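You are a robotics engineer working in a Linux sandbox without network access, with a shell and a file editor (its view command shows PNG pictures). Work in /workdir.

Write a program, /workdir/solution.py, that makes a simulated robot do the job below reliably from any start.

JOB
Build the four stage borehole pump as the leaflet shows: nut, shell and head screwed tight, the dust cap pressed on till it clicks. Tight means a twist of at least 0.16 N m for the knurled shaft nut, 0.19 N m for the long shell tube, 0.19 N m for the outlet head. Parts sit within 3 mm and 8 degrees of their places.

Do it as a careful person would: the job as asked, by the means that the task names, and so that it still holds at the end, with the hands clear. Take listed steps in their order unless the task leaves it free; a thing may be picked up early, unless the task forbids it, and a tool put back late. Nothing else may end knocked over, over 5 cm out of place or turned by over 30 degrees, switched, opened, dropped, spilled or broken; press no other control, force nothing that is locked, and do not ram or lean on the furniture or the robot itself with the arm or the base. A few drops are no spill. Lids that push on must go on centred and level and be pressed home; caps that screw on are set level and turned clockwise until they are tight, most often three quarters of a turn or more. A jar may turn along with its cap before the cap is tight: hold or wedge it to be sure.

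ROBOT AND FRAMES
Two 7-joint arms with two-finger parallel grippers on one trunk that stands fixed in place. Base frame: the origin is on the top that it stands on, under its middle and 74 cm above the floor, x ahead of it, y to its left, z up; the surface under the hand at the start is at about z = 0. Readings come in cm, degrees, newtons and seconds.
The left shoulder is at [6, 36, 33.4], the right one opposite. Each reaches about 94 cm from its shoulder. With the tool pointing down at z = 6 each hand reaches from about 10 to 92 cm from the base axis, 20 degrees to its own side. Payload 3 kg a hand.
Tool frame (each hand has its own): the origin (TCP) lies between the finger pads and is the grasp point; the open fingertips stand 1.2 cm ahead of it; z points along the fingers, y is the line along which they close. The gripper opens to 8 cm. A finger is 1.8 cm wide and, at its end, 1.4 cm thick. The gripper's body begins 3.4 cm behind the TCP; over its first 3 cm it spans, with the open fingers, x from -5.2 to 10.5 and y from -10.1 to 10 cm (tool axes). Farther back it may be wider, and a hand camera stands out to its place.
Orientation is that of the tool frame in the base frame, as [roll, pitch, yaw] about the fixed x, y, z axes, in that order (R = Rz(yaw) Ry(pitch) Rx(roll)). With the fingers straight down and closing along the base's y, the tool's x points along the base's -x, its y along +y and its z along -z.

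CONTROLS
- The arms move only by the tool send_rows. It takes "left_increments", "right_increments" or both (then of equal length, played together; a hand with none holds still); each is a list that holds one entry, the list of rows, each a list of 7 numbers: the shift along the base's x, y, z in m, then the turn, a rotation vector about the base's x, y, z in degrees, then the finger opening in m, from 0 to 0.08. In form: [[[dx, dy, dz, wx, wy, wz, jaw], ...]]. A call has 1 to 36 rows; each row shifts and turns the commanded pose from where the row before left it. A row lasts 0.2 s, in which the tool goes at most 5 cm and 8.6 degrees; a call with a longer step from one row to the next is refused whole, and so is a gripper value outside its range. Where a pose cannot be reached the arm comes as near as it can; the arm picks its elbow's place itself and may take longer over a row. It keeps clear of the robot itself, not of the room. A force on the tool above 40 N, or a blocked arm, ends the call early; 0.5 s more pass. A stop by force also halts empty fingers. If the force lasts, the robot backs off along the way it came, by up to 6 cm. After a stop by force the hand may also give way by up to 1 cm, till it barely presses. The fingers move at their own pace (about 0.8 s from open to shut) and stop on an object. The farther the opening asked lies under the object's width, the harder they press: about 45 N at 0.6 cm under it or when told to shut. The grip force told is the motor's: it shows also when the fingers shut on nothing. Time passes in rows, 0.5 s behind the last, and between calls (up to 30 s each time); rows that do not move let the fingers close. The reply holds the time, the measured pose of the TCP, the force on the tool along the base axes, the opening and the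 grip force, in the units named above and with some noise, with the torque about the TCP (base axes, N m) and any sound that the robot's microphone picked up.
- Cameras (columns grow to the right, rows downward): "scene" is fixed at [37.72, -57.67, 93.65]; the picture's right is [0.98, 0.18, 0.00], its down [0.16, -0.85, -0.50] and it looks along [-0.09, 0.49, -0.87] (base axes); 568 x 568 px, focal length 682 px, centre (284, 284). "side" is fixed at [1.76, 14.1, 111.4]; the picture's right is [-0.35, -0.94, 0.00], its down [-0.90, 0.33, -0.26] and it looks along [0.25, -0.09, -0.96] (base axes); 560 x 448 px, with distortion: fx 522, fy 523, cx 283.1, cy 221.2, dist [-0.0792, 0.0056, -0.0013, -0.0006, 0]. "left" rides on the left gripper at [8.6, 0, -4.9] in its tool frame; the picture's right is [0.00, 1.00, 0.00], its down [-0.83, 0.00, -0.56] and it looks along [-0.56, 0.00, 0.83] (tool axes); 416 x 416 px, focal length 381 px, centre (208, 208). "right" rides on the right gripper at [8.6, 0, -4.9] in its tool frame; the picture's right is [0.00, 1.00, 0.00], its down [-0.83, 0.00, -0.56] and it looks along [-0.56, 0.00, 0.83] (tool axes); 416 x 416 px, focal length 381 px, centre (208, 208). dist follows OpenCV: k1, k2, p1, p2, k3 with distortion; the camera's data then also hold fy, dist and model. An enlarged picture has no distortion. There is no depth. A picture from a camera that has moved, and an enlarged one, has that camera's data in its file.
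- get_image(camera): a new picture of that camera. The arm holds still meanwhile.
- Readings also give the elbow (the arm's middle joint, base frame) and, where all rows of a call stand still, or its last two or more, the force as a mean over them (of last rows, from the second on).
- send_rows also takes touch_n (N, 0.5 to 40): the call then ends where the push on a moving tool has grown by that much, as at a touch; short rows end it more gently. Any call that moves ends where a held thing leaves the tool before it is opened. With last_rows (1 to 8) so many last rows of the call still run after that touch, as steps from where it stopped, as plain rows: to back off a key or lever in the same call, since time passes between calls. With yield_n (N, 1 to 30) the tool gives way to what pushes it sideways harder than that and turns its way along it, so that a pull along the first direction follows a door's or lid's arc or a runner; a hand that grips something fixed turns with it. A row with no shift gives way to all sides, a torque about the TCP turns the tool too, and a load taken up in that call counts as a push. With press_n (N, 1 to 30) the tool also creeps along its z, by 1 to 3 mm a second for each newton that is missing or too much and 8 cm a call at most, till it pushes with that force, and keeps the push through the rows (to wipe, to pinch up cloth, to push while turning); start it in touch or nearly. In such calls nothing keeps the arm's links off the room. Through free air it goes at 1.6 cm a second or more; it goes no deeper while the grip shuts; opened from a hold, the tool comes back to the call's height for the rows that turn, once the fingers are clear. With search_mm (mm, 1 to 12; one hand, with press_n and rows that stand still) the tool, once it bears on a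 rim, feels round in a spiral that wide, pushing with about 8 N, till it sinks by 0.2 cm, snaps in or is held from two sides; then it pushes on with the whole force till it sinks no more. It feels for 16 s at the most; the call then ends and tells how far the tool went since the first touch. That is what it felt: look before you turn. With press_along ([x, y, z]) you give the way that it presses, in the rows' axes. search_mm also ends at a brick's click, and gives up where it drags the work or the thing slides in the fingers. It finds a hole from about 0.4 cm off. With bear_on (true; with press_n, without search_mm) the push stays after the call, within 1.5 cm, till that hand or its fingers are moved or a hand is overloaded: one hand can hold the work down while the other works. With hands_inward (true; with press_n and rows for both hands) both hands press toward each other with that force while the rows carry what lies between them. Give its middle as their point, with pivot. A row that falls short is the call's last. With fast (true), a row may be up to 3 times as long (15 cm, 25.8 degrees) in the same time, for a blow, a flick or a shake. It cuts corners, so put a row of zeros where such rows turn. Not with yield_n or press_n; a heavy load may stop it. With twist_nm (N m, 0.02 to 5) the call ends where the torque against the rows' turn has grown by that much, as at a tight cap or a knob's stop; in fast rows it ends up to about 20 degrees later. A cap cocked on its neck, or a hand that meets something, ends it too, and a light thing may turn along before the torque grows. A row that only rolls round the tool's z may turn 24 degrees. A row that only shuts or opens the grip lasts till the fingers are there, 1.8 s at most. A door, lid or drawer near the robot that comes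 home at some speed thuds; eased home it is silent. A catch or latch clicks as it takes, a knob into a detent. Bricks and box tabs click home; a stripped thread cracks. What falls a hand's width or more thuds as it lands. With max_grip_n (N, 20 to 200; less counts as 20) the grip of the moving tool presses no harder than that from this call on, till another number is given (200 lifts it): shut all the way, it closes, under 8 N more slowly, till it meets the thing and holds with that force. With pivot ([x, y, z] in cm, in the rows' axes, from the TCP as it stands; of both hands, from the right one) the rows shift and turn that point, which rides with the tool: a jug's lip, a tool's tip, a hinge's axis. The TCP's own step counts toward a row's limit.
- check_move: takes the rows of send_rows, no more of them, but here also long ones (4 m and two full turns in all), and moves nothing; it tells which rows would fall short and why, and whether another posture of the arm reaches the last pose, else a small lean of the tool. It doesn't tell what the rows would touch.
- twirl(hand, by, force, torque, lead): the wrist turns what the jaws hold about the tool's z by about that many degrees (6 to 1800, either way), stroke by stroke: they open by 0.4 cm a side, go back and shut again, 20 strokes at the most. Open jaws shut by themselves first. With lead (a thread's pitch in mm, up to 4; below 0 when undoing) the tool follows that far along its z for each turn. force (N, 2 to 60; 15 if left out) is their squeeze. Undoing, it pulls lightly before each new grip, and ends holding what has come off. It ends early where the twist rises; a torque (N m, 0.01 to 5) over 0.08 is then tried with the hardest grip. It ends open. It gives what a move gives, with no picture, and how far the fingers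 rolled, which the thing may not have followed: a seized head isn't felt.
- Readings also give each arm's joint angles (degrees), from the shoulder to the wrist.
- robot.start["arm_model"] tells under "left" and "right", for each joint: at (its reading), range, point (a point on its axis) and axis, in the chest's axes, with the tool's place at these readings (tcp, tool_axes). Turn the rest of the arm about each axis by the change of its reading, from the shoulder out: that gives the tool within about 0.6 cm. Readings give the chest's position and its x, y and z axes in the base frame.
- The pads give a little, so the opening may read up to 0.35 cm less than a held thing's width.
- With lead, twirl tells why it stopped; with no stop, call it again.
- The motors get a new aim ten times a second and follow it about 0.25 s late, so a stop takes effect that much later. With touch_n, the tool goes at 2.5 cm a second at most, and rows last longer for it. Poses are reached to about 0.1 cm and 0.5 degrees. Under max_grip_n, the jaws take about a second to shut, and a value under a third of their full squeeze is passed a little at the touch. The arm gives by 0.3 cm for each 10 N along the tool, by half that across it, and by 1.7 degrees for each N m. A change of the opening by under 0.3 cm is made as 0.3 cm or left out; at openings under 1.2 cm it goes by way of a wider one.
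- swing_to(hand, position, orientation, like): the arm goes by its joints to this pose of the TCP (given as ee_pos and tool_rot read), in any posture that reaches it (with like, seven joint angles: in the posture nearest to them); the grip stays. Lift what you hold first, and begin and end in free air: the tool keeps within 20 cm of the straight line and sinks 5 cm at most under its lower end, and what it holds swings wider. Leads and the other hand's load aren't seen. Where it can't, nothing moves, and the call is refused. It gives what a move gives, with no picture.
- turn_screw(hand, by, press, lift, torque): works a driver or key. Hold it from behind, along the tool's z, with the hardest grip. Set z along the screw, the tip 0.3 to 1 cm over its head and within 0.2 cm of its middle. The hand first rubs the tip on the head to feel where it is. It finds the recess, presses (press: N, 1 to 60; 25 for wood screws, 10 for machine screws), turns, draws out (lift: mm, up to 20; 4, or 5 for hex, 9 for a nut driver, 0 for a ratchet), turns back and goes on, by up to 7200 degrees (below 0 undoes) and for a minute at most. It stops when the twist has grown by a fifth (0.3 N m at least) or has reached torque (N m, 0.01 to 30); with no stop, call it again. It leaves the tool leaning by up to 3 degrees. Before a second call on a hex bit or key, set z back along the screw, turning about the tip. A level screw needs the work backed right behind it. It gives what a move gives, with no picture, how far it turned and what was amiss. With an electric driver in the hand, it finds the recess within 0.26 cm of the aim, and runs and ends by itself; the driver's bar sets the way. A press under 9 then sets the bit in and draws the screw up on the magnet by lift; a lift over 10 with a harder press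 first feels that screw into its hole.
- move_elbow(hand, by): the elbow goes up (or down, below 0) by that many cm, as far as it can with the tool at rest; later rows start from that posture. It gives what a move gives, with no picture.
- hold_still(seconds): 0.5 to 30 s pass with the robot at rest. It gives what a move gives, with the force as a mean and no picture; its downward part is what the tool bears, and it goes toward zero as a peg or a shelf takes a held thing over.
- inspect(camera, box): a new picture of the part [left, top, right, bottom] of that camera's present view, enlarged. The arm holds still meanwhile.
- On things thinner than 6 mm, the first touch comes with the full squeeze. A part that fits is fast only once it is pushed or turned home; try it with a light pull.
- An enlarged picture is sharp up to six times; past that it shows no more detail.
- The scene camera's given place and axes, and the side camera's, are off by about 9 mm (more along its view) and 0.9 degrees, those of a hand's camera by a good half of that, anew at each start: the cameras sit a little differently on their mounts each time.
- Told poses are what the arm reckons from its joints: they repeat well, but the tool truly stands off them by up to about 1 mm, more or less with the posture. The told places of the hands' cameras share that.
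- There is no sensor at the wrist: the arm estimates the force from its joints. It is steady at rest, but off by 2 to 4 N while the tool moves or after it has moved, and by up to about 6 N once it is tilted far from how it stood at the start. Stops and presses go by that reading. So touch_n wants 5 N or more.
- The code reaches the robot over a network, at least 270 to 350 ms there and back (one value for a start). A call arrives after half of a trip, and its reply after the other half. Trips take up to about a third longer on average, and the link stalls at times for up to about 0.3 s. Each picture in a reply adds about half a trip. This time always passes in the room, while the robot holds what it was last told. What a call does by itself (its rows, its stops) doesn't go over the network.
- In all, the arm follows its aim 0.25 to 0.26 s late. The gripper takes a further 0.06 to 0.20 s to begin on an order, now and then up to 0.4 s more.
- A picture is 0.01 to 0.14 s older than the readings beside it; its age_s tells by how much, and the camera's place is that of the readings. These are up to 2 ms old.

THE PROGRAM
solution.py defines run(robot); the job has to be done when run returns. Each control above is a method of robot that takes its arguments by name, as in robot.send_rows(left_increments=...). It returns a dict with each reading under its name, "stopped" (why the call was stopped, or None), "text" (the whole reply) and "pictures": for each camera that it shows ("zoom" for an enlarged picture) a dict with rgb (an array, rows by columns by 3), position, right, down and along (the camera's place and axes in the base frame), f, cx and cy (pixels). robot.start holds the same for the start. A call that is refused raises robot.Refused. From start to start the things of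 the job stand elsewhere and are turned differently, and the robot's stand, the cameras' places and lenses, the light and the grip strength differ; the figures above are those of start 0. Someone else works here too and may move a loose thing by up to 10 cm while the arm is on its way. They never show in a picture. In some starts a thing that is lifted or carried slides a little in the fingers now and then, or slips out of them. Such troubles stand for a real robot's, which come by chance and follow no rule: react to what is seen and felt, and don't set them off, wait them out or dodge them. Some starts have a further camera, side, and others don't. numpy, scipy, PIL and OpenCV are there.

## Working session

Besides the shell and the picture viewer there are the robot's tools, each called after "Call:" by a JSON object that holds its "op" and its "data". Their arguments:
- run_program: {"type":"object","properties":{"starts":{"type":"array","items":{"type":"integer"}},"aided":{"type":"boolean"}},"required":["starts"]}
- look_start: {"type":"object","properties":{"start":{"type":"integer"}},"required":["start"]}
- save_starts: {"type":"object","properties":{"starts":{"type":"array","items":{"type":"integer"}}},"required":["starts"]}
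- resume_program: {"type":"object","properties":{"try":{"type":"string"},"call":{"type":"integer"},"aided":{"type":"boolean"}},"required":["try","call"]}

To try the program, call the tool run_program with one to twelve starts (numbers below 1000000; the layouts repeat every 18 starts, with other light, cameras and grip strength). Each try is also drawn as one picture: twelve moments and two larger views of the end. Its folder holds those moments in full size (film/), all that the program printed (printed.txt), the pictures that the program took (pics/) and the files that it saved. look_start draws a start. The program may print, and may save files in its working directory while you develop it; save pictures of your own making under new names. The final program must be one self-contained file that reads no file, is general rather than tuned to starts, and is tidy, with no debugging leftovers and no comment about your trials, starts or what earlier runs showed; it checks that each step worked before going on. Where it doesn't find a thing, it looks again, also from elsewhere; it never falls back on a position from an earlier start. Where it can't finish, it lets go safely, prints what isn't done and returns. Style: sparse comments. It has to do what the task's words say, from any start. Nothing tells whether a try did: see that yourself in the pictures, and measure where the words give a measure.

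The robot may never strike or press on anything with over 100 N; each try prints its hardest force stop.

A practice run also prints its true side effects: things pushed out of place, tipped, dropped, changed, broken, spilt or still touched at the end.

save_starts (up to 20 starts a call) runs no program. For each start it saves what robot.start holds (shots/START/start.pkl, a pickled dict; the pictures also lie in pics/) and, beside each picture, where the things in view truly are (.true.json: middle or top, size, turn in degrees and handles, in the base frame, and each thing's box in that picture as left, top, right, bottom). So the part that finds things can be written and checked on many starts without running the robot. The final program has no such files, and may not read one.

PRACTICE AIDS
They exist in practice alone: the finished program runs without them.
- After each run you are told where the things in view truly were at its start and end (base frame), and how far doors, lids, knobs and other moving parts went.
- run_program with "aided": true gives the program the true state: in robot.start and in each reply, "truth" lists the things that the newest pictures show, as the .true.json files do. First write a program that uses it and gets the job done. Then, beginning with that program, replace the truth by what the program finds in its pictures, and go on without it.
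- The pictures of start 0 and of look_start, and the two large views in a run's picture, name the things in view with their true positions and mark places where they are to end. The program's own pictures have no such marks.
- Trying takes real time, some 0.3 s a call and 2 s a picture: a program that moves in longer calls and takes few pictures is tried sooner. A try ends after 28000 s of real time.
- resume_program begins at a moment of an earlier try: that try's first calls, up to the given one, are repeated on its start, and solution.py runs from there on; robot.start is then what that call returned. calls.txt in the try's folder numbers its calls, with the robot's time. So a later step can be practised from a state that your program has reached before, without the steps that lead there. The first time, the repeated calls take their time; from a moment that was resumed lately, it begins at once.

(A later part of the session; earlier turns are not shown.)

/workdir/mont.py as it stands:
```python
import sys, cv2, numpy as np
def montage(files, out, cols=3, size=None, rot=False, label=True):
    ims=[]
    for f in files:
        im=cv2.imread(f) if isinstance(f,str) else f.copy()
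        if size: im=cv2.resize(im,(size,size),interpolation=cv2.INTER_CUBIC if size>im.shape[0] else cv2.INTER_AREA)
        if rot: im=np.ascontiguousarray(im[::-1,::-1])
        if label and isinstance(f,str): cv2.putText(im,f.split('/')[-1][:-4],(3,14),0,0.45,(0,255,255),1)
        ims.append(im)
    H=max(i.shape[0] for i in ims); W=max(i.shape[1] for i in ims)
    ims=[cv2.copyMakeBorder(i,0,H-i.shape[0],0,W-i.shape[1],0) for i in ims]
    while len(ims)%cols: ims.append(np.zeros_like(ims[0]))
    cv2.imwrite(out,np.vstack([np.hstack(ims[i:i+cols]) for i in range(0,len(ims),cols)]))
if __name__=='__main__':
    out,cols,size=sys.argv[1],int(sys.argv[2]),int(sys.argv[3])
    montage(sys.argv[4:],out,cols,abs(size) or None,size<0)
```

```bash
cd /workdir; cat src/i_hands.py
```

```text
# ---------------------------------------------------------------- picking and placing

# Leans of the hand with what each costs. At 45 degrees the shaft passes the palm, so a part can be lowered far down it.
LEVEL = {0: 0.0}
STEEP = {0: 0.0, 20: 0.6, -20: 0.6, 32: 1.0, -27: 1.2, 45: 1.2, 50: 1.6, 55: 2.0}
DEEP = {45: 0.0, 50: 0.6, 55: 1.5}
BACKWARD = {-45: 0.0}
LYING = {45: 0.0, 35: 0.5, -25: 0.3, -12: 0.8, 0: 1.5}
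HOVER, LIFT = 8.0, 1.5


def grasp_pose(thing, yaw, lean):
    R = downward(yaw, lean)
    pad = R @ [-0.7 * np.clip(lean / 40, -1, 1), 0, 1.2]
    tip = 1.2 * abs(R[2, 2]) + 0.9 * abs(R[2, 0])
    if thing.upright():
        return (thing.middle() - pad) * [1, 1, 0] + (thing.p[2] + GRIPS[thing.kind][1] + tip - 0.3 * (lean < -40)) * UP, R
    at = thing.p + max(thing.shape.height - 1.4, thing.shape.height / 2) * thing.R[:, 2]
    return at + max(tip + 0.2 - at[2], 0.1) * UP, R


def opening_for(thing):
    return min(GRIPS[thing.kind][0] + 1.8, 8.0)


def tipped(R, axis, onto):
    """R turned the shortest way till its axis points along onto."""
    axis = R @ axis
    return turn(unit(np.cross(axis, onto)) * np.degrees(np.arccos(np.clip(axis @ onto, -1, 1)))) @ R


class Hands(Eyes):
    def approach(self, hand, q, thing, opening):
        """The posture at which a clear way to the grasp at q begins, or None."""
        arm = self.arms[hand]
        p, R, _ = arm.shape(q)
        rise = arm.follow(q, p + LIFT * UP, R)
        for steep in (0, 0.7, 3) if rise is not None else ():
            way = arm.follow(rise[-1], p + LIFT * UP + (HOVER - LIFT) * unit(steep * UP - R[:, 2]), R)
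            if way is not None and self.gaps(hand, way, thing, opening, True)[0].min() > 0.4:
                return way[-1]
        return None

    def best_grasp(self, thing, leans, limit=np.inf):
        """The handiest grasp under a limit of cost, as (cost, hand, yaw, lean, posture above it), or None."""
        best, opening = None, opening_for(thing)
        ways = itertools.product(leans.items(), range(0, 360, 10))
        if not thing.upright():
            ways = [((lean, extra), thing.bearing() + 180 * (lean <= 0)) for lean, extra in LYING.items()]
        for (lean, extra), yaw in ways:
            p, R = grasp_pose(thing, yaw, lean)
            if extra > limit or self.room.hand_gap(placed(hand_balls(opening), p, R), thing) < 0.25:
                continue
            for hand in HANDS:
                if any(hand == h and lean == tilt and abs(wrap(yaw - turned)) < 20 for h, turned, tilt in thing.failed):
                    continue
                postures, costs = self.postures(hand, p, R, 0.25, skip=thing, opening=opening, alone=True)
                for q, cost in zip(postures[:6:2], costs[:6:2] + extra + 0.3 * (hand != self.hand)):
                    above = self.approach(hand, q, thing, opening) if cost < limit else None
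                    if above is not None:
                        best, limit = (cost, hand, yaw, lean, above), cost
        return best

    def choose(self, things, leans):
        """The handiest of the things with its grasp, or None."""
        best = None
        for thing in things:
            grasp = self.best_grasp(thing, leans, best[1][0] if best else np.inf)
            best = (thing, grasp) if grasp else best
            if thing.either_way and not thing.upright():
                thing.swap_ends()
                grasp = self.best_grasp(thing, leans, best[1][0] if best else np.inf)
                best = (thing, grasp) if grasp else best
                if not grasp:
                    thing.swap_ends()
        return best

    def reachable(self, hand, *places):
        shifts = np.diff([self.aim[hand][0], *places], axis=0) / 100
        rows = [[*shift.tolist(), 0, 0, 0, min(self.jaw[hand], 8) / 100] for shift in shifts]
        return 'fall short' not in self.robot.check_move(**{hand + '_increments': [rows]})['text']

    def holds(self, thing):
        return abs(self.width(self.hand) + 0.2 - GRIPS[thing.kind][0]) < 0.5 and self.last[self.hand + '_finger_force'] > 8

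    def mislay(self, thing, near):
        """Forgets where a part was and looks for it."""
        if thing in self.room.things:
            self.room.things.remove(thing)
            self.empty.append(thing)
        self.search(thing.kind, near)

    def take(self, thing, grasp):
        """One try at a grasp; tells whether the thing is in hand."""
        _, hand, yaw, lean, above = grasp
        print('==', thing.kind, thing.p.round(1), np.round(grasp[0], 2), grasp[1:4], above.round())  # dev
        thing.failed.append((hand, yaw, lean))
        try:
            self.use(hand)
            self.grip(hand, opening_for(thing))
            self.travel(hand, above)
        except Trouble:
            print('amiss: no way')  # dev
            return False
        picture = self.snap(hand, thing.middle(), np.hypot(thing.shape.radius, thing.shape.height / 2) + 1.5)
        seen, support = locate(thing, picture, range(0, 60, 12) if thing.kind == 'impeller' else [0])
        print('located', thing.kind, seen.middle().round(2), (seen.middle() - thing.middle()).round(2), round(support, 2))  # dev
        if support <= 0.4:
            print('amiss: unseen')  # dev
            self.mislay(thing, thing.middle())
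            return False
        thing.p, thing.R = seen.p, seen.R
        if not thing.upright():
            yaw += wrap(thing.bearing() - yaw, 180)
        p, R = grasp_pose(thing, yaw, lean)
        hover, goal = self.aim[hand][0], p + picture.drift
        if not self.reachable(hand, goal + LIFT * UP, goal):
            print('amiss: barred')  # dev
            return False
        if self.line(hand, goal + LIFT * UP, R, 1.0, touch_n=9) or self.line(hand, goal, R, 0.5, touch_n=9):
            print('amiss: blocked')  # dev
            self.line(hand, hover)
            return False
        thing.failed.pop()
        self.trim(hand, goal, R)
        self.grip(hand, 0, max_grip_n=200)
        if self.holds(thing):
            self.rows(hand, [np.r_[LIFT / 3 * UP, 0, 0, 0]] * 3)
        if self.holds(thing):
            self.line(hand, hover, step=1.5)
        if not self.holds(thing):
            print('amiss: lost')  # dev
            self.grip(hand, opening_for(thing))
            self.line(hand, hover)
            return False
        self.room.things.remove(thing)
        thing.p, thing.R = (thing.p - p) @ R, R.T @ thing.R
        self.held, self.load[hand] = thing, thing.balls()
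        return True

    def make_room(self, wanted):
        """Puts a neighbour aside that is in the way of the hand."""
        things = self.room.things

        def apart(thing):
            return min(np.linalg.norm(thing.middle() - other.middle()) for other in wanted)

        near = sorted((thing for thing in things if thing not in wanted and apart(thing) < 22), key=apart)
        for gone in [[thing] for thing in near] + [near[:count] for count in range(2, len(near) + 1)]:
            self.room.things = [thing for thing in things if thing not in gone]
            helps = self.choose(wanted, STEEP)
            self.room.things = things
            choice = helps and self.choose(gone, STEEP)
            if choice:
                print('== aside')  # dev
                if self.take(*choice):
                    self.stand_up(helps[0].p)
                return
        if not any(thing.failed for thing in wanted):
            raise Trouble(f'no way to take the {wanted[0].kind}')
        for thing in wanted:
            thing.failed = []

    def fetch(self, kind, leans):
        """Takes an upright part at one of the leans; one that lies, or stands badly, is first stood elsewhere."""
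        for _ in range(16):
            wanted = [thing for thing in self.room.things if thing.kind == kind]
            if not wanted:
                self.search(kind)
                continue
            choice = self.choose(wanted, leans)
            final = choice and choice[0].upright()
            choice = choice or self.choose(wanted, STEEP)
            if not choice:
                self.make_room(wanted)
            elif self.take(*choice):
                if final:
                    return
                self.stand_up()
        raise Trouble(f'could not take a {kind}')

    def in_hand(self, picture):
        """Refines how the held part sits between the fingers; tells whether that is known and near to what it was."""
        thing, (p, R) = self.held, picture.tool
        half = thing.shape.height / 2

        def seat(x):
            Q = turn([x[3], x[4], 0]) @ thing.R @ turn([0, 0, x[5]])
            return thing.middle() + x[:3] - half * Q[:, 2], Q

        edges = sight(picture, thing.shape, lambda x: (p + R @ seat(x)[0], R @ seat(x)[1]))
        x, support = fit([edges], np.zeros(6), [0.2, 0.05, 0.1, 0.4, 0.6, 8], (0.15, 0.1, 0.06, 0.04, 0.025, 0.02))
        slid, better = fit([edges], np.zeros(6), [0.5, 0.05, 0.5, 1, 8, 8], (0.3, 0.2, 0.15, 0.1, 0.06, 0.04, 0.025, 0.02))
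        print('   tight', x.round(2), round(support, 2), 'loose', slid.round(2), round(better, 2))  # dev
        if better > support + 0.06:
            x, support = slid, better
        print('in hand', thing.kind, x.round(2), round(support, 2))  # dev
        if support > 0.35:
            thing.p, thing.R = seat(x)
            self.load[self.hand] = thing.balls()
        return support > 0.35 and np.linalg.norm(x[:3]) < 0.7 and abs(x[4]) < 7

    def pose_for(self, foot, yaw):
        """The tool pose near a yaw that has the held part upright with its foot at a place."""
        thing = self.held
        R = tipped(downward(yaw), thing.R[:, 2], UP)
        if thing.kind == 'impeller':
            x, y, _ = R @ thing.R[:, 0]
            R = turn([0, 0, wrap(self.base_yaw + self.phase - np.degrees(np.arctan2(y, x)), 60)]) @ R
        return foot - R @ thing.p, R

    def way_to(self, foot, depth, at_pump):
        """The handiest yaw and posture from which the held part can be lowered by depth from a place, or None."""
        hand, best = self.hand, None
        arm = self.arms[hand]
        for yaw in range(0, 360, 20):
            p, R = self.pose_for(foot, yaw)
            postures, costs = self.postures(hand, p, R, 0.2)
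            for q, cost in zip(postures[:6:2], costs[:6:2] + np.abs(postures[:6:2] - self.joints(hand)).max(1) / 150):
                way = arm.follow(q, p - depth * UP, R) if best is None or cost < best[0] else None
                if way is not None and self.sweep_gap(way, at_pump) > (0.5 if at_pump else 0.2):
                    cost += strain(arm, way[-1]) / 2
                    best = (cost, yaw, q) if best is None or cost < best[0] else best
        return best and best[1:]

    def sweep_gap(self, way, at_pump):
        """Clearance of the arm without its load; at the pump the hand may come near to that."""
        pump, load = self.room.pump, self.load[self.hand]
        self.room.pump, self.load[self.hand] = [(*pump[0][:2], 0, 0)] if at_pump else pump, None
        gap = self.gaps(self.hand, way)[0].min()
        self.room.pump, self.load[self.hand] = pump, load
        return gap

    def carry(self, q):
        """Takes the held part to a posture; tells whether it is still in hand. If not, it is looked for."""
        try:
            self.travel(self.hand, q)
        except Trouble:
            if self.holds(self.held):
                raise
        return not self.slipped()

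    def slipped(self):
        thing = self.held
        if self.holds(thing):
            return False
        print('amiss: slipped out')  # dev
        self.let_go(opening_for(thing))
        self.line(self.hand, self.aim[self.hand][0] + 5 * UP, touch_n=9)
        self.search(thing.kind, self.pose(self.hand)[0])
        return True

    def let_go(self, opening):
        self.grip(self.hand, opening)
        self.held = self.load[self.hand] = None

    def free_spots(self, radius, avoid=None):
        """Free places of the bench, the handiest first."""
        spots = np.array([[x, y, 0.0] for x in range(22, 50, 4) for y in range(-44, 45, 4)])
        balls = np.column_stack([spots + 3 * UP, np.full(len(spots), radius)])
        free = np.minimum.reduce([self.room.loose_gaps(balls), self.room.fixed_gaps(balls) - 4, self.room.stand_gaps(balls) - 8])
        if avoid is not None:
            free = np.minimum(free, np.linalg.norm(spots - avoid, axis=1) - 20)
        handy = np.minimum(free, 8) - np.linalg.norm(spots - [38, 0.6 * self.arms[self.hand].shoulder[1], 0], axis=1) / 6
        return spots[[i for i in np.argsort(-handy) if free[i] > 2][:16]]

    def put_down(self, p, R):
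        hand, thing = self.hand, self.held
        self.line(hand, p + 1.2 * UP, R, 1.0, touch_n=9)
        self.line(hand, p - 0.6 * UP, R, 0.2, touch_n=6)
        self.let_go(opening_for(thing))
        self.line(hand, self.aim[hand][0] + 0.7 * UP)
        self.line(hand, p + 3 * UP - 6 * R[:, 2])
        thing.p, thing.R, thing.failed = p + R @ thing.p, R @ thing.R, []
        self.room.things.append(thing)

    def stand_up(self, avoid=None):
        """Stands the held part on a free place of the bench."""
        for spot in self.free_spots(self.held.shape.radius, avoid):
            way = self.way_to(spot + 5 * UP, 5, False)
            if way:
                if self.carry(way[1]):
                    self.in_hand(self.snap(self.hand))
                    self.put_down(*self.pose_for(spot, way[0]))
                return
        raise Trouble(f'no place to stand the {self.held.kind}')

    def lay_down(self):
        """Lays the held part on the bench, so that it is next taken by its other end."""
        hand, thing = self.hand, self.held

        def pose(spot, yaw):
            R = downward(yaw, 45)
            R = tipped(R, thing.R[:, 2], unit(R @ thing.R[:, 2] * [1, 1, 0]))
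            return spot + thing.shape.radius * UP - R @ thing.middle(), R

        for spot in self.free_spots(thing.shape.height / 2):
            ways = []
            for yaw in range(0, 360, 30):
                p, R = pose(spot, yaw)
                q, cost = self.postures(hand, p + 6 * UP, R)
                way = self.arms[hand].follow(q[0], p, R) if len(q) else None
                if way is not None and self.sweep_gap(way, False) > 0.2:
                    laid = Thing(thing.kind, p + R @ thing.p, R @ thing.R)
                    laid.swap_ends()
                    self.load[hand] = None
                    grasp = self.best_grasp(laid, STEEP)
                    self.load[hand] = thing.balls()
                    ways += [(cost[0] + grasp[0], yaw, q[0])] if grasp else []
            if ways:
                _, yaw, q = min(ways, key=lambda way: way[0])
                if self.carry(q):
                    self.in_hand(self.snap(hand))
                    self.put_down(*pose(spot, yaw))
                    thing.swap_ends()
                    thing.either_way = False
                return
        raise Trouble(f'no place to lay the {thing.kind}')
```

```bash
cd /workdir; cat src/j_job.py; cat dev.py; cat ed.py; cat lg.sh
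```

```text
# ---------------------------------------------------------------- the job

STACK = ([('sleeve', 3.0)] + [(kind, SEAT + rise + STAGE * stage) for stage in range(4)
                              for kind, rise in (('bowl', 0), ('impeller', 0.5), ('diffuser', 1.4))] + [('bearing', SEAT + 4 * STAGE)])
# The height of the foot where the thread begins and where it ends, the pitch in mm, and the twist in N m to turn it with.
THREADS = {'nut': (17.8, 17.05, 1.25, 0.22), 'tube': (6.4, 5.9, 1.5, 0.3), 'head': (19.0, 18.5, 1.5, 0.3)}
VALVE_SEAT, CAP_SEAT = 19.3, 22.2
ORDER = [kind for kind, _ in STACK] + ['nut', 'tube', 'head', 'valve', 'cap']


class Fitter(Hands):
    def __init__(self, robot):
        super().__init__(robot)
        self.pump = self.axis = self.yaw = None

    def note(self, fitted):
        self.fitted = fitted
        self.pump = pump_shape(fitted, self.phase)
        x, y, _ = self.base[self.hand]
        self.room.pump = self.room.pump[:2] + [(x, y, SHAPES[kind].radius + 0.1, z + SHAPES[kind].height) for kind, z in fitted[-3:]]

    def pump_sight(self, picture, *covers):
        return sight(picture, self.pump, lambda x: (self.base[self.hand] + x[:3], turn([0, 0, self.base_yaw])), *covers)

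    def on_axis(self, height):
        return self.pose_for(self.axis + height * UP, self.yaw)

    def height(self):
        """How high the held part's foot is."""
        p, R = self.pose(self.hand)
        return (p + R @ self.held.p - self.axis)[2]

    def align(self):
        """Looks at the held part and the pump, and holds the one just over the other; tells whether it was seen well."""
        hand, thing = self.hand, self.held
        picture = self.snap(hand)
        if not self.in_hand(picture):
            return False
        p, R = picture.tool
        edges = self.pump_sight(picture, (thing.shape, p + R @ thing.p, R @ thing.R))
        shift, support = fit([edges], np.zeros(3), [0.06, 0.06, 0.02], (0.12, 0.08, 0.05, 0.03))
        print('pump', shift.round(2), round(support, 2))  # dev
        self.axis = self.base[hand] + shift * (support > 0.25) + picture.drift
        p, R = self.on_axis(self.pump.height + 0.5)
        if self.line(hand, p, R):
            return False
        self.trim(hand, p, R)
        return True

    def sink(self, height, step=0.2):
        """Lowers the held part's foot to a height; tells whether something stopped it."""
        hand = self.hand
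        return self.line(hand, self.aim[hand][0] - (self.height() - height) * UP, step=step, touch_n=7)

    def rise(self, height):
        hand = self.hand
        return self.line(hand, self.aim[hand][0] + (height - self.height()) * UP, step=1.0, touch_n=15)

    def feel_down(self, goal, engaged):
        """Lowers the held part towards goal, working it past edges that it catches on above engaged."""
        hand, thing = self.hand, self.held
        twists, before = [10, -10, 20, -20, 30], np.inf
        for _ in range(9):
            self.sink(goal, 0.25)
            height = self.height()
            print('sunk', thing.kind, 'goal', round(goal, 2), 'at', round(height, 2), bool(self.last['stopped']))  # dev
            if height < engaged or not self.holds(thing):
                break
            self.rise(height + 0.3)
            if thing.kind == 'impeller' and abs(height - HEX_TOP) < 0.4 and twists:
                p, R = self.on_axis(height + 0.3)
                about, foot = turn([0, 0, twists.pop(0)]), self.axis + (height + 0.3) * UP
                self.line(hand, foot + about @ (p - foot), about @ R)
            elif height > before - 0.2:
                self.rows(hand, [np.zeros(6)] * 2, press_n=8, search_mm=3, press_along=[0, 0, -1])
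                print('searched to', round(self.height(), 2))  # dev
                if self.height() < goal - 0.2:
                    self.rise(goal)
                if not engaged < self.height() < height - 0.2:
                    break
            before = height
        return self.holds(thing) and self.height() < engaged

    def insert(self, kind, leans, depths):
        """Fetches a part and lowers it into the pump; depths() gives the height to go for and that which has to be passed."""
        for _ in range(5):
            self.fetch(kind, leans)
            top = self.pump.height + 3
            way = self.way_to(self.base[self.hand] + top * UP, top - depths()[0], True)
            if way is None:
                self.stand_up()
                continue
            if not self.carry(way[1]):
                continue
            self.yaw = way[0]
            for _ in range(2):
                if not self.align():
                    break
                if self.feel_down(*depths()):
                    return
                if not self.holds(self.held):
                    if self.height() < self.pump.height - 0.3:
                        return
                    break
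                self.rise(top)
            if not self.slipped():
                self.stand_up()
        raise Trouble(f'the {kind} does not go in')

    def withdraw(self, opening=None):
        hand, height = self.hand, self.height()
        top = max(self.pump.height, height + self.held.shape.height)
        self.let_go(opening or opening_for(self.held) - 0.6)
        self.line(hand, self.aim[hand][0] + (top + 2 - height) * UP)

    def measure(self, kind, seat):
        """Looks from two sides at a part on the pump; returns its shift, its tilt and how well the pictures bear that out."""
        hand, shape = self.hand, SHAPES[kind]
        base = self.base[hand]
        top, pictures = base + (seat + shape.height / 2) * UP, []
        bearings = np.arange(0, 360, 20)
        for _ in range(2):
            self.vantage(hand, top, max(17, self.pump.height - seat + 13), (48, 56), bearings)
            pictures.append(self.snap(hand, top, max(5.5, shape.height / 2 + 2)))
            bearings = yaw_of(self.pose(hand)[1]) + np.array([-110, -90, -70, 70, 90, 110])
        upright = turn([0, 0, self.base_yaw + self.phase])

        def pose(x):
            R = turn([x[6], x[7], 0]) @ upright @ turn([0, 0, x[8]])
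            return top + x[:3] + x[3:6] - R[:, 2] * shape.height / 2, R

        own = [sight(picture, shape, pose, (self.pump, base, np.eye(3))) for picture in pictures]
        rest = [self.pump_sight(picture, (shape, *pose(np.zeros(9)))) for picture in pictures]
        x, _ = fit(own + rest, np.zeros(9), [0.06, 0.06, 0.03, 0.4, 0.4, 0.4, 6, 6, 8], (0.2, 0.12, 0.07, 0.04, 0.03))
        support = np.concatenate([edges.support for edges in own]).mean()
        print('measured', kind, x.round(2), round(support, 2))  # dev
        return x[3:6], np.hypot(x[6], x[7]), support

    def confirm(self, kind, seat):
        """Checks in pictures that a part sits in its place."""
        before, pump = self.fitted, self.pump
        self.note(before + [(kind, seat)])
        self.fitted, self.pump = before, pump
        shift, tilt, support = self.measure(kind, seat)
        if support < 0.3 or np.linalg.norm(shift) > 0.3 or tilt > 6:
            raise Trouble(f'the {kind} does not sit in its place')
        self.note(before + [(kind, seat)])

    def lowest(self, seat):
        """How far down the shaft the held part's foot goes before it is let go: the shaft's tip must not meet the hand."""
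        seat += 0.9 if self.held.kind == 'impeller' else 0.35
        for z in np.arange(SHAFT_TOP, seat, -0.1):
            p, R = self.pose_for((z - 0.1) * UP, 0)
            if post_gaps(placed(HAND_BALLS, p, R), [(0, 0, 0.5, SHAFT_TOP)]).min() < 0.05:
                return z
        return seat

    def thread_on(self, kind, seat):
        def depths():
            low = self.lowest(seat)
            return low, max(low + 0.3, HEX_TOP - 0.7) if kind == 'impeller' else low + 0.3

        self.insert(kind, DEEP if seat < 11.5 and kind != 'impeller' else STEEP, depths)
        self.withdraw()
        self.confirm(kind, seat)

    def centre_hand(self):
        """Opens the fingers a little and puts the tool's own axis on the pump's."""
        hand, thing = self.hand, self.held
        p, R = self.pose(hand)
        self.aim[hand] = p, R
        self.grip(hand, GRIPS[thing.kind][0] + 1.2)
        thing.p, thing.R = thing.p * [0, 0, 1], np.diag([-1.0, 1.0, -1.0])
        p, R = np.r_[self.axis[:2], p[2]], downward(yaw_of(R))
        self.line(hand, p, R)
        self.trim(hand, p, R)

    def withstands(self):
        """Whether the part bears a firm twist. The reading with open fingers is the arm's own friction."""
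        hand = self.hand
        idle = self.twist(hand)
        self.grip(hand, 0, max_grip_n=200)
        for _ in range(6):
            self.rows(hand, [np.r_[0, 0, 0, 0, 0, -1.0]] * 3)
            if self.twist(hand) > max(idle, 0.25) + 0.35:
                break
        loaded = self.twist(hand)
        self.grip(hand, GRIPS[self.held.kind][0] + 1.2)
        print('withstands', loaded, self.twist(hand))  # dev
        return loaded - self.twist(hand) > 0.24

    def tighten(self, kind):
        """Screws the held part down; tells whether it got tight."""
        _, seat, lead, torque = THREADS[kind]
        for _ in range(8):
            self.centre_hand()
            left = np.clip((self.height() - seat) / lead * 3600 + 360, 360, 1080)
            reply = self.call('twirl', hand=self.hand, by=float(left), force=20, torque=torque, lead=lead)
            self.aim[self.hand] = self.pose(self.hand)
            print('twirled', kind, round(self.height(), 2))  # dev
            if (reply['stopped'] or 'twist' in reply['text'] or self.height() < seat - 0.2) and self.withstands():
                self.withdraw()
                self.confirm(kind, seat)
                return True
            if self.height() < seat - 0.35:
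                break
        return False

    def set_on_thread(self, kind):
        start = THREADS[kind][0]
        self.insert(kind, LEVEL, lambda: (start - 0.9, start + 0.25))

    def screw_on(self, kind):
        self.set_on_thread(kind)
        if not self.tighten(kind):
            raise Trouble(f'the {kind} does not get tight')

    def unscrew_tube(self):
        hand, (_, seat, lead, _) = self.hand, THREADS['tube']
        self.held = thing = Thing('tube', np.zeros(3))
        p, R = grasp_pose(thing, 0, 0)
        thing.p, thing.R = -p @ R, R.T
        self.grip(hand, opening_for(thing))
        top = self.pump.height + 2
        way = self.way_to(self.base[hand] + top * UP, top - seat, True)
        if way is None:
            raise Trouble('no way to take the tube off')
        self.travel(hand, way[1])
        self.axis, self.yaw = self.base[hand], way[0]
        self.line(hand, *self.on_axis(seat + 4))
        self.sink(seat, 0.5)
        for _ in range(4):
            self.centre_hand()
            self.call('twirl', hand=hand, by=-1260, force=25, torque=1.5, lead=-lead)
            self.aim[hand] = self.pose(hand)
            self.grip(hand, 0, max_grip_n=200)
            if not self.rise(self.height() + 1) and self.holds(thing):
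                break
        else:
            raise Trouble('the tube does not come off')
        self.note(self.fitted[:-1])
        self.load[hand] = thing.balls()
        if self.rise(self.pump.height + 2):
            raise Trouble('the tube sticks')

    def close_shell(self):
        """Only one end of the tube takes the head, and both look alike: where the head sinks in flush, the tube is reversed."""
        start, flush = THREADS['head'][:2]
        for _ in range(4):
            self.screw_on('tube')
            self.set_on_thread('head')
            if self.height() > (start + flush) / 2:
                if self.tighten('head'):
                    return
                self.sink(flush)
                self.grip(self.hand, 0, max_grip_n=200)
            print('amiss: wrong end')  # dev
            self.rise(self.pump.height + 3)
            self.stand_up()
            self.unscrew_tube()
            self.stand_up()
            self.fetch('tube', BACKWARD)
            self.lay_down()
        raise Trouble('the head finds no thread in the tube')

    def put_valve(self):
        self.insert('valve', LEVEL, lambda: (VALVE_SEAT + 0.5, VALVE_SEAT + 1))
        self.withdraw()
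        self.confirm('valve', VALVE_SEAT)

    def press_cap(self):
        before = len(self.sounds)
        self.insert('cap', LEVEL, lambda: (CAP_SEAT - 0.3, CAP_SEAT + 0.45))
        hand = self.hand

        def clicked():
            return any('snap' in sound or 'click' in sound for sound in self.sounds[before:])

        for force in (16, 23, 30):
            if not clicked():
                self.rows(hand, [np.zeros(6)] * 8, press_n=force)
        if not clicked():
            self.line(hand, self.aim[hand][0] - 1.3 * UP, step=0.1)
            self.rise(self.height() + 0.05)
        self.withdraw()
        if not clicked():
            raise Trouble('the cap did not click')
        self.confirm('cap', CAP_SEAT)

    def build(self):
        self.look_round()
        self.note([])
        for kind, seat in STACK:
            self.thread_on(kind, seat)
        self.screw_on('nut')
        self.close_shell()
        self.put_valve()
        self.press_cap()

    def retire(self):
        """Leaves what is held on the pump or the bench, and takes the hands away."""
        if self.held and np.hypot(*(self.pose(self.hand)[0] - self.base[self.hand])[:2]) < 4 and self.height() < self.pump.height:
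            self.withdraw()
        elif self.held:
            self.stand_up()
        for hand in (self.hand, HANDS[self.hand == 'left']):
            self.park(hand)


def run(robot):
    fitter = Fitter(robot)
    for step in (fitter.build, fitter.retire):
        try:
            step()
        except Trouble as trouble:
            print(f'Stopped: {trouble}.')
    left = ORDER[len(fitter.fitted):]
    print('Not fitted: ' + ', '.join(left) + '.' if left else 'The pump is built.')
import os,glob,pickle,time,sys,numpy as np,cv2
def source():
    return ''.join(open(f).read() for f in sorted(glob.glob('/workdir/src/*.py')))
def load(g):

    for f in sorted(glob.glob('/workdir/src/*.py')): exec(compile(open(f).read(),f,'exec'),g)
KNOWN=('t:','left_','right_','chest ','left joints','right joints')
def tofile():
    os.makedirs('my',exist_ok=True); out=sys.stdout; sys.stdout=open('my/log.txt','w',buffering=1); return out
class Spy:
    """Logs every call and keeps the pictures."""
    def __init__(s,robot,quiet=False,calls=400,seconds=900):
        s.calls=calls; s.seconds=seconds; s.tries=0; import signal; signal.signal(signal.SIGALRM,lambda *a:sys.exit('HARNESS: real time is up')); signal.alarm(seconds+120)
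        s.robot=robot; s.start=robot.start; s.Refused=robot.Refused; s.n=0; s.last=robot.start; s.tag=''; s.quiet=quiet; s.t0=time.time()
        os.makedirs('my',exist_ok=True); pickle.dump(robot.start,open('my/start.pkl','wb'))
    def __getattr__(s,name):
        def f(**k):
            s.tries+=1
            if s.tries>s.calls or time.time()-s.t0>s.seconds: sys.exit('HARNESS: budget used up')
            try: r=getattr(s.robot,name)(**k)
            except s.Refused as e:
                print('  REFUSED',name,e,{a:np.round(b,1).tolist() for a,b in k.items() if a in('position','orientation','like')},s.last.get(k.get('hand','left')+'_joint angles')); raise
            s.n+=1
            if name in('get_image','inspect'):
                pic=list(r['pictures'].values())[0]; s.truth=r.get('truth')
                pickle.dump(dict(tag=s.tag,cam=k['camera'],pic=pic,r={a:b for a,b in s.last.items() if a not in('pictures','arm_model')},truth=r.get('truth')),open(f'my/{s.n:04d}.pkl','wb'))
                print(f'  [{s.n}] {name} {k["camera"]} {s.tag}'); return r
            if name=='check_move':
                print(f'  [{s.n}] check',r['text'][:200]); return r
            s.last=r
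            h=k.get('hand') or ('left' if 'left_increments' in k else 'right' if 'right_increments' in k else getattr(s,'_h','left')) 
            s.__dict__['_h']=h
            o={a:b for a,b in k.items() if a not in('hand','left_increments','right_increments','position','orientation','like')}
            e=''
            if 'like' in k: e=f"dq {np.abs(np.array(k['like'])-r[h+'_joint angles']).max():.0f}"
            if name=='send_rows':
                a=np.array(k[h+'_increments'][0]); e=f"n{len(a)} d{(a[:,:3].sum(0)*100).round(2).tolist()} w{a[:,3:6].sum(0).round(1).tolist()} j{a[-1,6]*100:.1f}"
            print(f"  [{s.n}] {r['t']} {name} {h[0]} {e} {o or ''} -> {r[h+'_ee_pos']} {r[h+'_tool_rot']} F{r[h+'_contact_force']} Tz{r[h+'_wrist_torque'][2]} w{r[h+'_grip_width']} {r[h+'_finger_force']}")
            for l in r['text'].split('\n'):
                if not l.startswith(KNOWN) and 'so far' not in l: print('      >>',l)
            sys.stdout.flush()
            return r
        if name.startswith('_'): raise AttributeError(name)
        return f
def shots(run):
    out=[]
    for f in sorted(glob.glob(f'/workdir/runs/{run}*/my/0*.pkl')):
        d=pickle.load(open(f,'rb')); d['n']=int(f[-8:-4]); d['file']=f; out.append(d)
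    return out
def sub(f,a,b,n=1):
    s=open(f'/workdir/src/{f}.py').read(); assert a in s,(f,a); open(f'/workdir/src/{f}.py','w').write(s.replace(a,b) if n==0 else s.replace(a,b,n))
def cut(f,a,b,new):
    s=open(f'/workdir/src/{f}.py').read(); i=s.index(a); j=s.index(b,i) if b else len(s); open(f'/workdir/src/{f}.py','w').write(s[:i]+new+s[j:])
# compact log of a run
grep -v "get_image\|hold_still\|inspect\|check every" runs/$1*/my/log.txt | cut -c1-230 | sed 's/send_rows//; s/d\[0.0, 0.0, 0.0\]//; s/w\[-*0.0, -*0.0, -*0.0\]//; s/; the commanded pose.*//'
```

```bash
cd /workdir; grep -n "state 518" runs/034*/my/log.txt; awk '/## state 518/,/## state 595/' runs/034*/my/log.txt | grep -v "get_image\|hold_still\|inspect\|check every" | cut -c1-210 | sed 's/send_rows//; s/d\[0.0, 0.0, 0.0\]//; s/w\[-*0.0, -*0.0, -*0.0\]//; s/; the commanded pose.*//' | head -100; cat show.py; cat /tmp/lib.py
```

```text
696:## state 518 tube t=1111.5 real=740 cpu=110
## state 518 tube t=1111.5 real=740 cpu=110
    tube end [-0.26 -0.96 -0.  ]
== tube [45.7 36.4  2.7] 1.16 ('left', np.float64(-105.33203217848273), 45) [113.  41. -67. 148.  -2.  39. -59.]
  [519] 1115.0  l n1   j7.3  -> [40.41, -4.86, 26.58] [-179.9, 7.6, 30.1] F[-0.7, 1.1, 0.1] Tz0.12 w7.28 0.1
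  [520] 1119.0 swing_to l dq 4  -> [54.14, 16.54, 23.99] [-179.9, 0.0, 157.9] F[0.7, -0.3, 0.5] Tz0.12 w7.28 0.0
  [521] 1121.5 swing_to l dq 3  -> [41.28, 20.36, 8.94] [179.8, -44.9, 74.8] F[-0.1, -0.3, -1.0] Tz-0.01 w7.28 0.0
located tube [43.87 29.86  2.73] [-0.06 -0.06 -0.01] 0.33
amiss: unseen
  [524] 1127.9 swing_to l dq 1  -> [45.01, 29.94, 37.36] [-179.7, -29.2, 179.8] F[-1.5, 0.6, -0.3] Tz0.16 w7.28 0.1
found tube [43.9 29.8  2.7] False
    tube end [-0.26 -0.97 -0.  ]
== tube [45.7 36.3  2.7] 1.18 ('right', np.float64(74.81585675870122), -12) [ 53.  38.   5. 102.   1.  28. -18.]
  [527] 1134.0  l n8 d[-0.43, 6.09, 20.61] w[-3.9, -35.8, -20.0] j7.3  -> [44.61, 36.04, 58.03] [177.5, 6.8, 159.9] F[1.0, 0.0, 0.8] Tz-0.02 w7.28 0.0
  [528] 1135.3  r n1   j7.3  -> [36.11, -61.3, 41.53] [179.9, 0.0, 139.9] F[1.1, -0.1, 1.1] Tz-0.09 w7.28 0.2
  [529] 1138.0 swing_to r dq 0  -> [54.15, -16.43, 39.91] [-179.9, -0.1, -158.0] F[1.8, -0.2, 1.4] Tz0.08 w7.28 0.0
  [530] 1140.5 swing_to r dq 1  -> [42.18, 23.48, 10.69] [-179.8, 12.0, -105.0] F[1.8, 0.6, 1.5] Tz-0.14 w7.28 0.1
located tube [43.92 29.96  2.7 ] [-0.01  0.13 -0.03] 0.59
  [534] 1146.5  r n7 d[0.36, 1.35, -6.36]  j7.3 {'touch_n': 9} -> [42.51, 24.75, 4.31] [-179.9, 12.0, -105.0] F[1.4, -0.6, 3.9] Tz-0.11 w7.28 0.2
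  [535] 1148.0  r n3 d[-0.0, 0.0, -1.5]  j7.3 {'touch_n': 9} -> [42.52, 24.76, 2.88] [-179.9, 12.0, -105.0] F[0.5, -0.2, 2.7] Tz-0.17 w7.28 0.0
  [536] 1149.1  r n1 d[0.03, 0.0, -0.04] w[0.0, 0.1, -0.1] j7.3  -> [42.51, 24.76, 2.79] [-179.9, 12.0, -105.0] F[0.4, -0.2, 3.1] Tz-0.01 w7.28 0.0
  [537] 1150.2  r n1 d[0.03, 0.0, 0.04] w[0.0, 0.1, -0.1] j7.3  -> [42.62, 24.76, 2.77] [-179.9, 12.0, -105.0] F[0.2, -0.5, 2.7] Tz0.01 w7.28 0.1
  [538] 1151.2  r n1 d[-0.05, 0.0, 0.05] w[0.0, 0.1, -0.1] j7.3  -> [42.58, 24.73, 2.88] [179.6, 11.9, -105.6] F[0.4, -0.2, 2.1] Tz-0.12 w7.28 0.0
  [539] 1153.2  r n1   j0.0 {'max_grip_n': 200} -> [42.58, 24.74, 2.88] [179.6, 11.9, -105.6] F[0.4, -0.1, 2.2] Tz-0.13 w5.42 28.8
  [540] 1154.7  r n3 d[0.0, 0.0, 1.5]  j0.0  -> [42.51, 24.72, 4.38] [179.6, 11.9, -105.6] F[0.2, -0.8, -1.5] Tz-0.14 w5.42 29.5
  [541] 1156.5  r n5 d[-0.37, -1.35, 6.31]  j0.0  -> [42.18, 23.33, 10.57] [179.6, 11.6, -105.6] F[1.5, 2.2, -3.1] Tz0.01 w5.42 29.7
  [542] 1160.2 swing_to r dq 2  -> [54.22, -16.52, 39.96] [-179.9, 0.0, -88.0] F[0.4, -0.2, -0.7] Tz0.06 w5.42 29.2
  [543] 1163.4 swing_to r dq 0  -> [38.1, -32.04, 25.0] [179.4, -77.7, 160.7] F[0.2, 2.6, 0.3] Tz0.16 w5.42 28.7
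  [544] 1164.9  r n3 d[0.0, 0.0, -8.0]  j0.0  -> [38.11, -32.03, 16.97] [179.9, -78.2, 160.2] F[-0.6, 2.9, 0.2] Tz0.07 w5.42 28.6
   tight [ 0.02 -0.    0.08 -0.02  0.18  0.  ] 0.65 loose [ 0.06 -0.    0.32 -0.05  2.66  0.  ] 0.64
in hand tube [ 0.02 -0.    0.08 -0.02  0.18  0.  ] 0.65
  [547] 1169.3  r n4 d[0.07, -0.02, -3.8] w[-0.1, -0.2, 0.0] j0.0 {'touch_n': 9} -> [38.14, -32.01, 13.24] [179.2, -77.7, 160.9] F[1.2, 1.1, 1.9] Tz0.04 w5.42 29.1
  [548] 1171.5  r n9 d[-0.0, 0.0, -1.8]  j0.0 {'touch_n': 6} -> [38.17, -31.99, 12.26] [179.3, -77.7, 160.8] F[0.1, 0.6, 0.7] Tz0.07 w5.42 29.1
      >> stopped in row 7 (right hand): the force on the tool changed by as much as was asked
  [549] 1172.8  r n1   j7.3  -> [38.18, -31.99, 12.27] [179.3, -77.7, 160.8] F[0.0, 0.6, 3.7] Tz0.05 w7.32 0.0
  [550] 1173.8  r n1 d[0.0, 0.0, 0.7]  j7.3  -> [38.14, -32.03, 12.9] [179.3, -77.7, 160.8] F[-0.2, 0.8, 1.6] Tz-0.01 w7.32 0.1
  [551] 1175.2  r n3 d[5.5, -2.07, 3.31]  j7.3  -> [43.66, -34.13, 16.21] [-179.8, -77.8, 159.9] F[-0.5, 2.6, 3.2] Tz0.05 w7.32 0.1
    tube end [ 0. -0.  1.]
== tube [ 38. -32.   0.] 0.36 ('left', 120, 0) [  66.   45.   -2.   71.    2.   64. -176.]
  [552] 1178.7 swing_to r dq 0  -> [36.1, -61.32, 41.5] [179.9, 0.1, 140.0] F[2.0, 1.3, 0.1] Tz-0.03 w7.32 0.2
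  [553] 1179.8  l n1   j7.3  -> [44.58, 35.99, 57.99] [177.5, 6.7, 160.1] F[0.9, 1.1, 0.3] Tz-0.07 w7.28 0.0
  [554] 1185.0 swing_to l dq 4  -> [37.59, -25.04, 22.96] [-179.9, 0.1, -59.9] F[1.0, 1.4, 0.4] Tz0.06 w7.28 0.1
  [555] 1186.5  l n3 d[0.34, -6.99, -3.0]  j7.3  -> [37.98, -32.0, 19.94] [-179.9, 0.2, -59.8] F[0.7, 0.8, 0.8] Tz0.07 w7.28 0.1
located tube [ 37.76 -32.51   6.7 ] [-0.24 -0.51  0.  ] 0.09
amiss: unseen
  [558] 1190.7  l n6 d[-0.55, 0.96, 17.35] w[-25.3, -14.6, 0.0] j7.3  -> [37.43, -30.99, 37.29] [179.9, -28.9, -60.0] F[0.3, -0.8, 0.5] Tz-0.12 w7.28 0.1
found tube [ 36.3 -31.3   6.7] True
    tube end [0. 0. 1.]
== tube [ 36.3 -31.3  -0. ] 0.02 ('left', 290, 0) [65. 42.  1. 76. -0. 62. -4.]
  [561] 1195.6  l n1   j7.3  -> [37.43, -31.04, 37.31] [179.9, -29.0, -60.0] F[1.3, -0.5, 0.7] Tz-0.17 w7.28 0.1
  [562] 1200.8 swing_to l dq 1  -> [36.34, -31.36, 19.97] [179.8, 0.0, 109.8] F[1.2, 0.5, 0.6] Tz0.1 w7.28 0.0
located tube [ 36.38 -31.28   6.71] [0.04 0.06 0.01] 0.53
  [566] 1206.5  l n7 d[0.04, 0.06, -6.53]  j7.3 {'touch_n': 9} -> [36.41, -31.29, 13.44] [179.8, 0.0, 109.7] F[-0.3, 0.7, 1.1] Tz0.0 w7.28 0.0
  [567] 1207.9  l n3 d[-0.0, -0.0, -1.5]  j7.3 {'touch_n': 9} -> [36.41, -31.31, 12.01] [179.8, 0.0, 109.7] F[-1.2, 0.5, 1.7] Tz0.08 w7.28 0.0
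  [568] 1209.0  l n1 d[-0.02, 0.02, -0.03] w[-0.1, 0.2, 0.2] j7.3  -> [36.41, -31.28, 11.97] [-179.8, -0.2, 110.2] F[1.7, 0.4, 1.3] Tz-0.01 w7.28 0.1
  [569] 1211.0  l n1   j0.0 {'max_grip_n': 200} -> [36.42, -31.28, 12.0] [-179.8, -0.2, 110.2] F[2.2, 0.4, 1.5] Tz0.01 w5.42 29.4
  [570] 1212.5  l n3 d[0.0, 0.0, 1.5]  j0.0  -> [36.4, -31.22, 13.42] [-179.8, -0.2, 110.2] F[0.3, 0.6, -4.4] Tz0.09 w5.42 28.6
  [571] 1214.3  l n5 d[-0.02, -0.07, 6.56]  j0.0  -> [36.39, -31.3, 19.99] [-179.8, -0.2, 110.2] F[0.7, -0.7, -4.2] Tz0.01 w5.42 29.1
  [572] 1217.1 swing_to l dq 3  -> [38.52, -5.94, 33.31] [-180.0, 0.2, 140.2] F[0.3, -0.2, -2.6] Tz0.11 w5.42 28.9
   tight [-0.05  0.02 -0.04 -0.25  0.15  0.87] 0.74 loose [-0.04  0.02 -0.04 -0.26  0.14  2.2 ] 0.74
in hand tube [-0.05  0.02 -0.04 -0.25  0.15  0.87] 0.74
pump [-0.06  0.02 -0.  ] 0.59
  [575] 1220.5  l n1 d[-0.08, 0.07, -2.57] w[-0.3, 0.0, -0.0] j0.0  -> [38.41, -5.92, 30.71] [180.0, 0.2, 140.1] F[0.2, -0.5, -1.7] Tz0.01 w5.42 28.5
  [576] 1228.5  l n36 d[0.0, 0.0, -8.85]  j0.0 {'touch_n': 7} -> [38.37, -5.92, 21.7] [180.0, 0.2, 140.1] F[1.0, 1.3, -2.7] Tz0.11 w5.42 29.2
  [577] 1232.3  l n18 d[0.0, 0.0, -4.43]  j0.0 {'touch_n': 7} -> [38.4, -5.91, 18.36] [-180.0, 0.2, 140.2] F[0.2, 0.5, -1.6] Tz0.14 w5.39 28.5
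      >> stopped in row 15 (left hand): the force on the tool changed by as much as was asked
sunk tube goal 5.5 at 6.43 True
  [578] 1233.6  l n1   j6.7  -> [38.4, -5.92, 18.38] [-180.0, 0.2, 140.2] F[-0.4, 0.9, 0.9] Tz0.11 w6.7 0.1
  [579] 1234.7  l n1 d[0.04, -0.05, 0.0] w[0.1, 0.2, -0.0] j6.7  -> [38.42, -5.99, 18.36] [-179.7, -0.3, 140.2] F[0.2, 1.0, 0.5] Tz0.04 w6.7 0.2
  [580] 1235.7  l n1 d[0.01, 0.02, 0.0] w[0.0, -0.3, -0.0] j6.7  -> [38.4, -5.91, 18.35] [-180.0, 0.2, 140.1] F[1.6, 1.0, 0.3] Tz0.08 w6.7 0.0
  [581] 1236.8  l n1 d[0.03, -0.04, 0.01] w[0.1, 0.1, 0.1] j6.7  -> [38.48, -5.98, 18.38] [180.0, 0.2, 140.2] F[0.5, 0.5, 0.4] Tz0.09 w6.7 0.1
  [582] 1237.9  l n1 d[-0.03, 0.02, -0.02] w[0.1, 0.1, -0.0] j6.7  -> [38.48, -5.98, 18.39] [180.0, 0.2, 140.2] F[0.4, 0.4, 0.4] Tz0.1 w6.7 0.1
  [583] 1309.0 twirl l  {'by': 1080.0, 'force': 20, 'torque': 0.3, 'lead': 1.5} -> [38.52, -5.97, 17.9] [-180.0, 1.0, 20.5] F[0.7, 1.1, -0.2] Tz-0.1 w6.88 0.1
      >> fingers rolled: 1033.0
      >> strokes: 8
      >> stopped: the twist at the wrist rose to the torque asked for
twirled tube 5.97
  [584] 1310.9  l n1   j0.0 {'max_grip_n': 200} -> [38.52, -5.97, 17.89] [-180.0, 1.0, 20.5] F[0.7, 1.2, -0.1] Tz-0.1 w5.39 28.9
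  [585] 1312.5  l n3  w[0.0, 0.0, -3.0] j0.0  -> [38.52, -5.97, 17.89] [-180.0, 1.0, 18.1] F[-1.6, 0.2, -0.7] Tz0.27 w5.39 29.0
  [586] 1314.0  l n3  w[0.0, 0.0, -3.0] j0.0  -> [38.5, -5.97, 17.9] [180.0, 1.0, 15.7] F[-2.2, -0.9, 1.3] Tz0.84 w5.42 28.9
  [587] 1315.5  l n1   j6.7  -> [38.52, -5.96, 17.9] [180.0, 1.0, 14.5] F[0.0, 0.9, 1.3] Tz-0.08 w6.7 0.1
withstands 0.84 -0.08
  [588] 1316.5  l n1   j6.7  -> [38.51, -5.96, 17.9] [180.0, 1.0, 14.5] F[0.0, 0.9, 1.3] Tz-0.09 w6.7 0.0
  [589] 1318.6  l n6 d[0.0, 0.0, 15.4]  j6.7  -> [38.47, -5.96, 33.39] [180.0, 1.0, 14.4] F[-0.3, 0.6, -0.1] Tz0.12 w6.7 0.1
  [590] 1320.9 swing_to l dq 2  -> [45.78, -8.64, 27.72] [180.0, 7.8, -20.3] F[0.3, 1.6, -0.3] Tz-0.05 w6.7 0.1
  [593] 1325.3 swing_to l dq 16  -> [43.51, -0.05, 27.74] [179.9, 7.7, 50.1] F[-0.8, 0.2, 1.3] Tz0.09 w6.7 0.0
measured tube [-0.02 -0.01  0.03  0.   -0.    0.01 -0.02 -0.01  5.47] 0.71
## state 595 head t=1326.7 real=1015 cpu=120
import dev,cv2,numpy as np,sys,re
from mont import montage
run,pat=sys.argv[1],sys.argv[2]; cols=int(sys.argv[3]) if len(sys.argv)>3 else 4; size=int(sys.argv[4]) if len(sys.argv)>4 else 350
S=[d for d in dev.shots(run) if re.search(pat,f"{d['n']}:{d['tag']}")]
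def im(d,g=1.3):
    a=d['pic']['rgb'][...,::-1]; a=(255*(a/255.)**(1/g)).astype('u1').copy(); cv2.putText(a,f"{d['n']} {d['tag']}",(4,16),0,.6,(0,255,255),2); return a
print(len(S)); montage([im(d) for d in S[:30]],'v/a.png',cols,size)
import dev; dev.load(globals()); exec(open('/workdir/xp2.py').read())
from vis import *; from mont import montage
def pic(d,mount):
    return Picture(d['pic'],np.array(mount),d['r'][d['cam']+'_grip_width'])
def get(run,n): return [d for d in dev.shots(run) if d['n']==n][0]
import glob
def survey(i):
    r=f'015_start{i}' if i<6 else f'029_start{i}'
    S=[pickle.load(open(f,'rb')) for f in sorted(glob.glob(f'/workdir/runs/{r}/my/0*.pkl'))]
    return [pic(d,np.zeros(6)) for d in S]
def survey(i):
    r=f'015_start{i}' if i<6 else f'029_start{i}'
    S=[pickle.load(open(f,'rb')) for f in sorted(glob.glob(f'/workdir/runs/{r}/my/0*.pkl'))]
    st=pickle.load(open(f'/workdir/runs/{r}/my/start.pkl','rb')); arms={h:Arm(st,h) for h in HANDS}
    P=[pic(d,np.zeros(6)) for d in S]
    for p,d in zip(P,S): p.arms=np.vstack([arms[h].shape(np.array(d['r'][h+'_joint angles']))[2] for h in HANDS])
    return P,Room(arms)
```

```bash
cd /workdir; python3 show.py 034 '^(523|532|546|557|564|574):' 3 416
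```

```text
6
```

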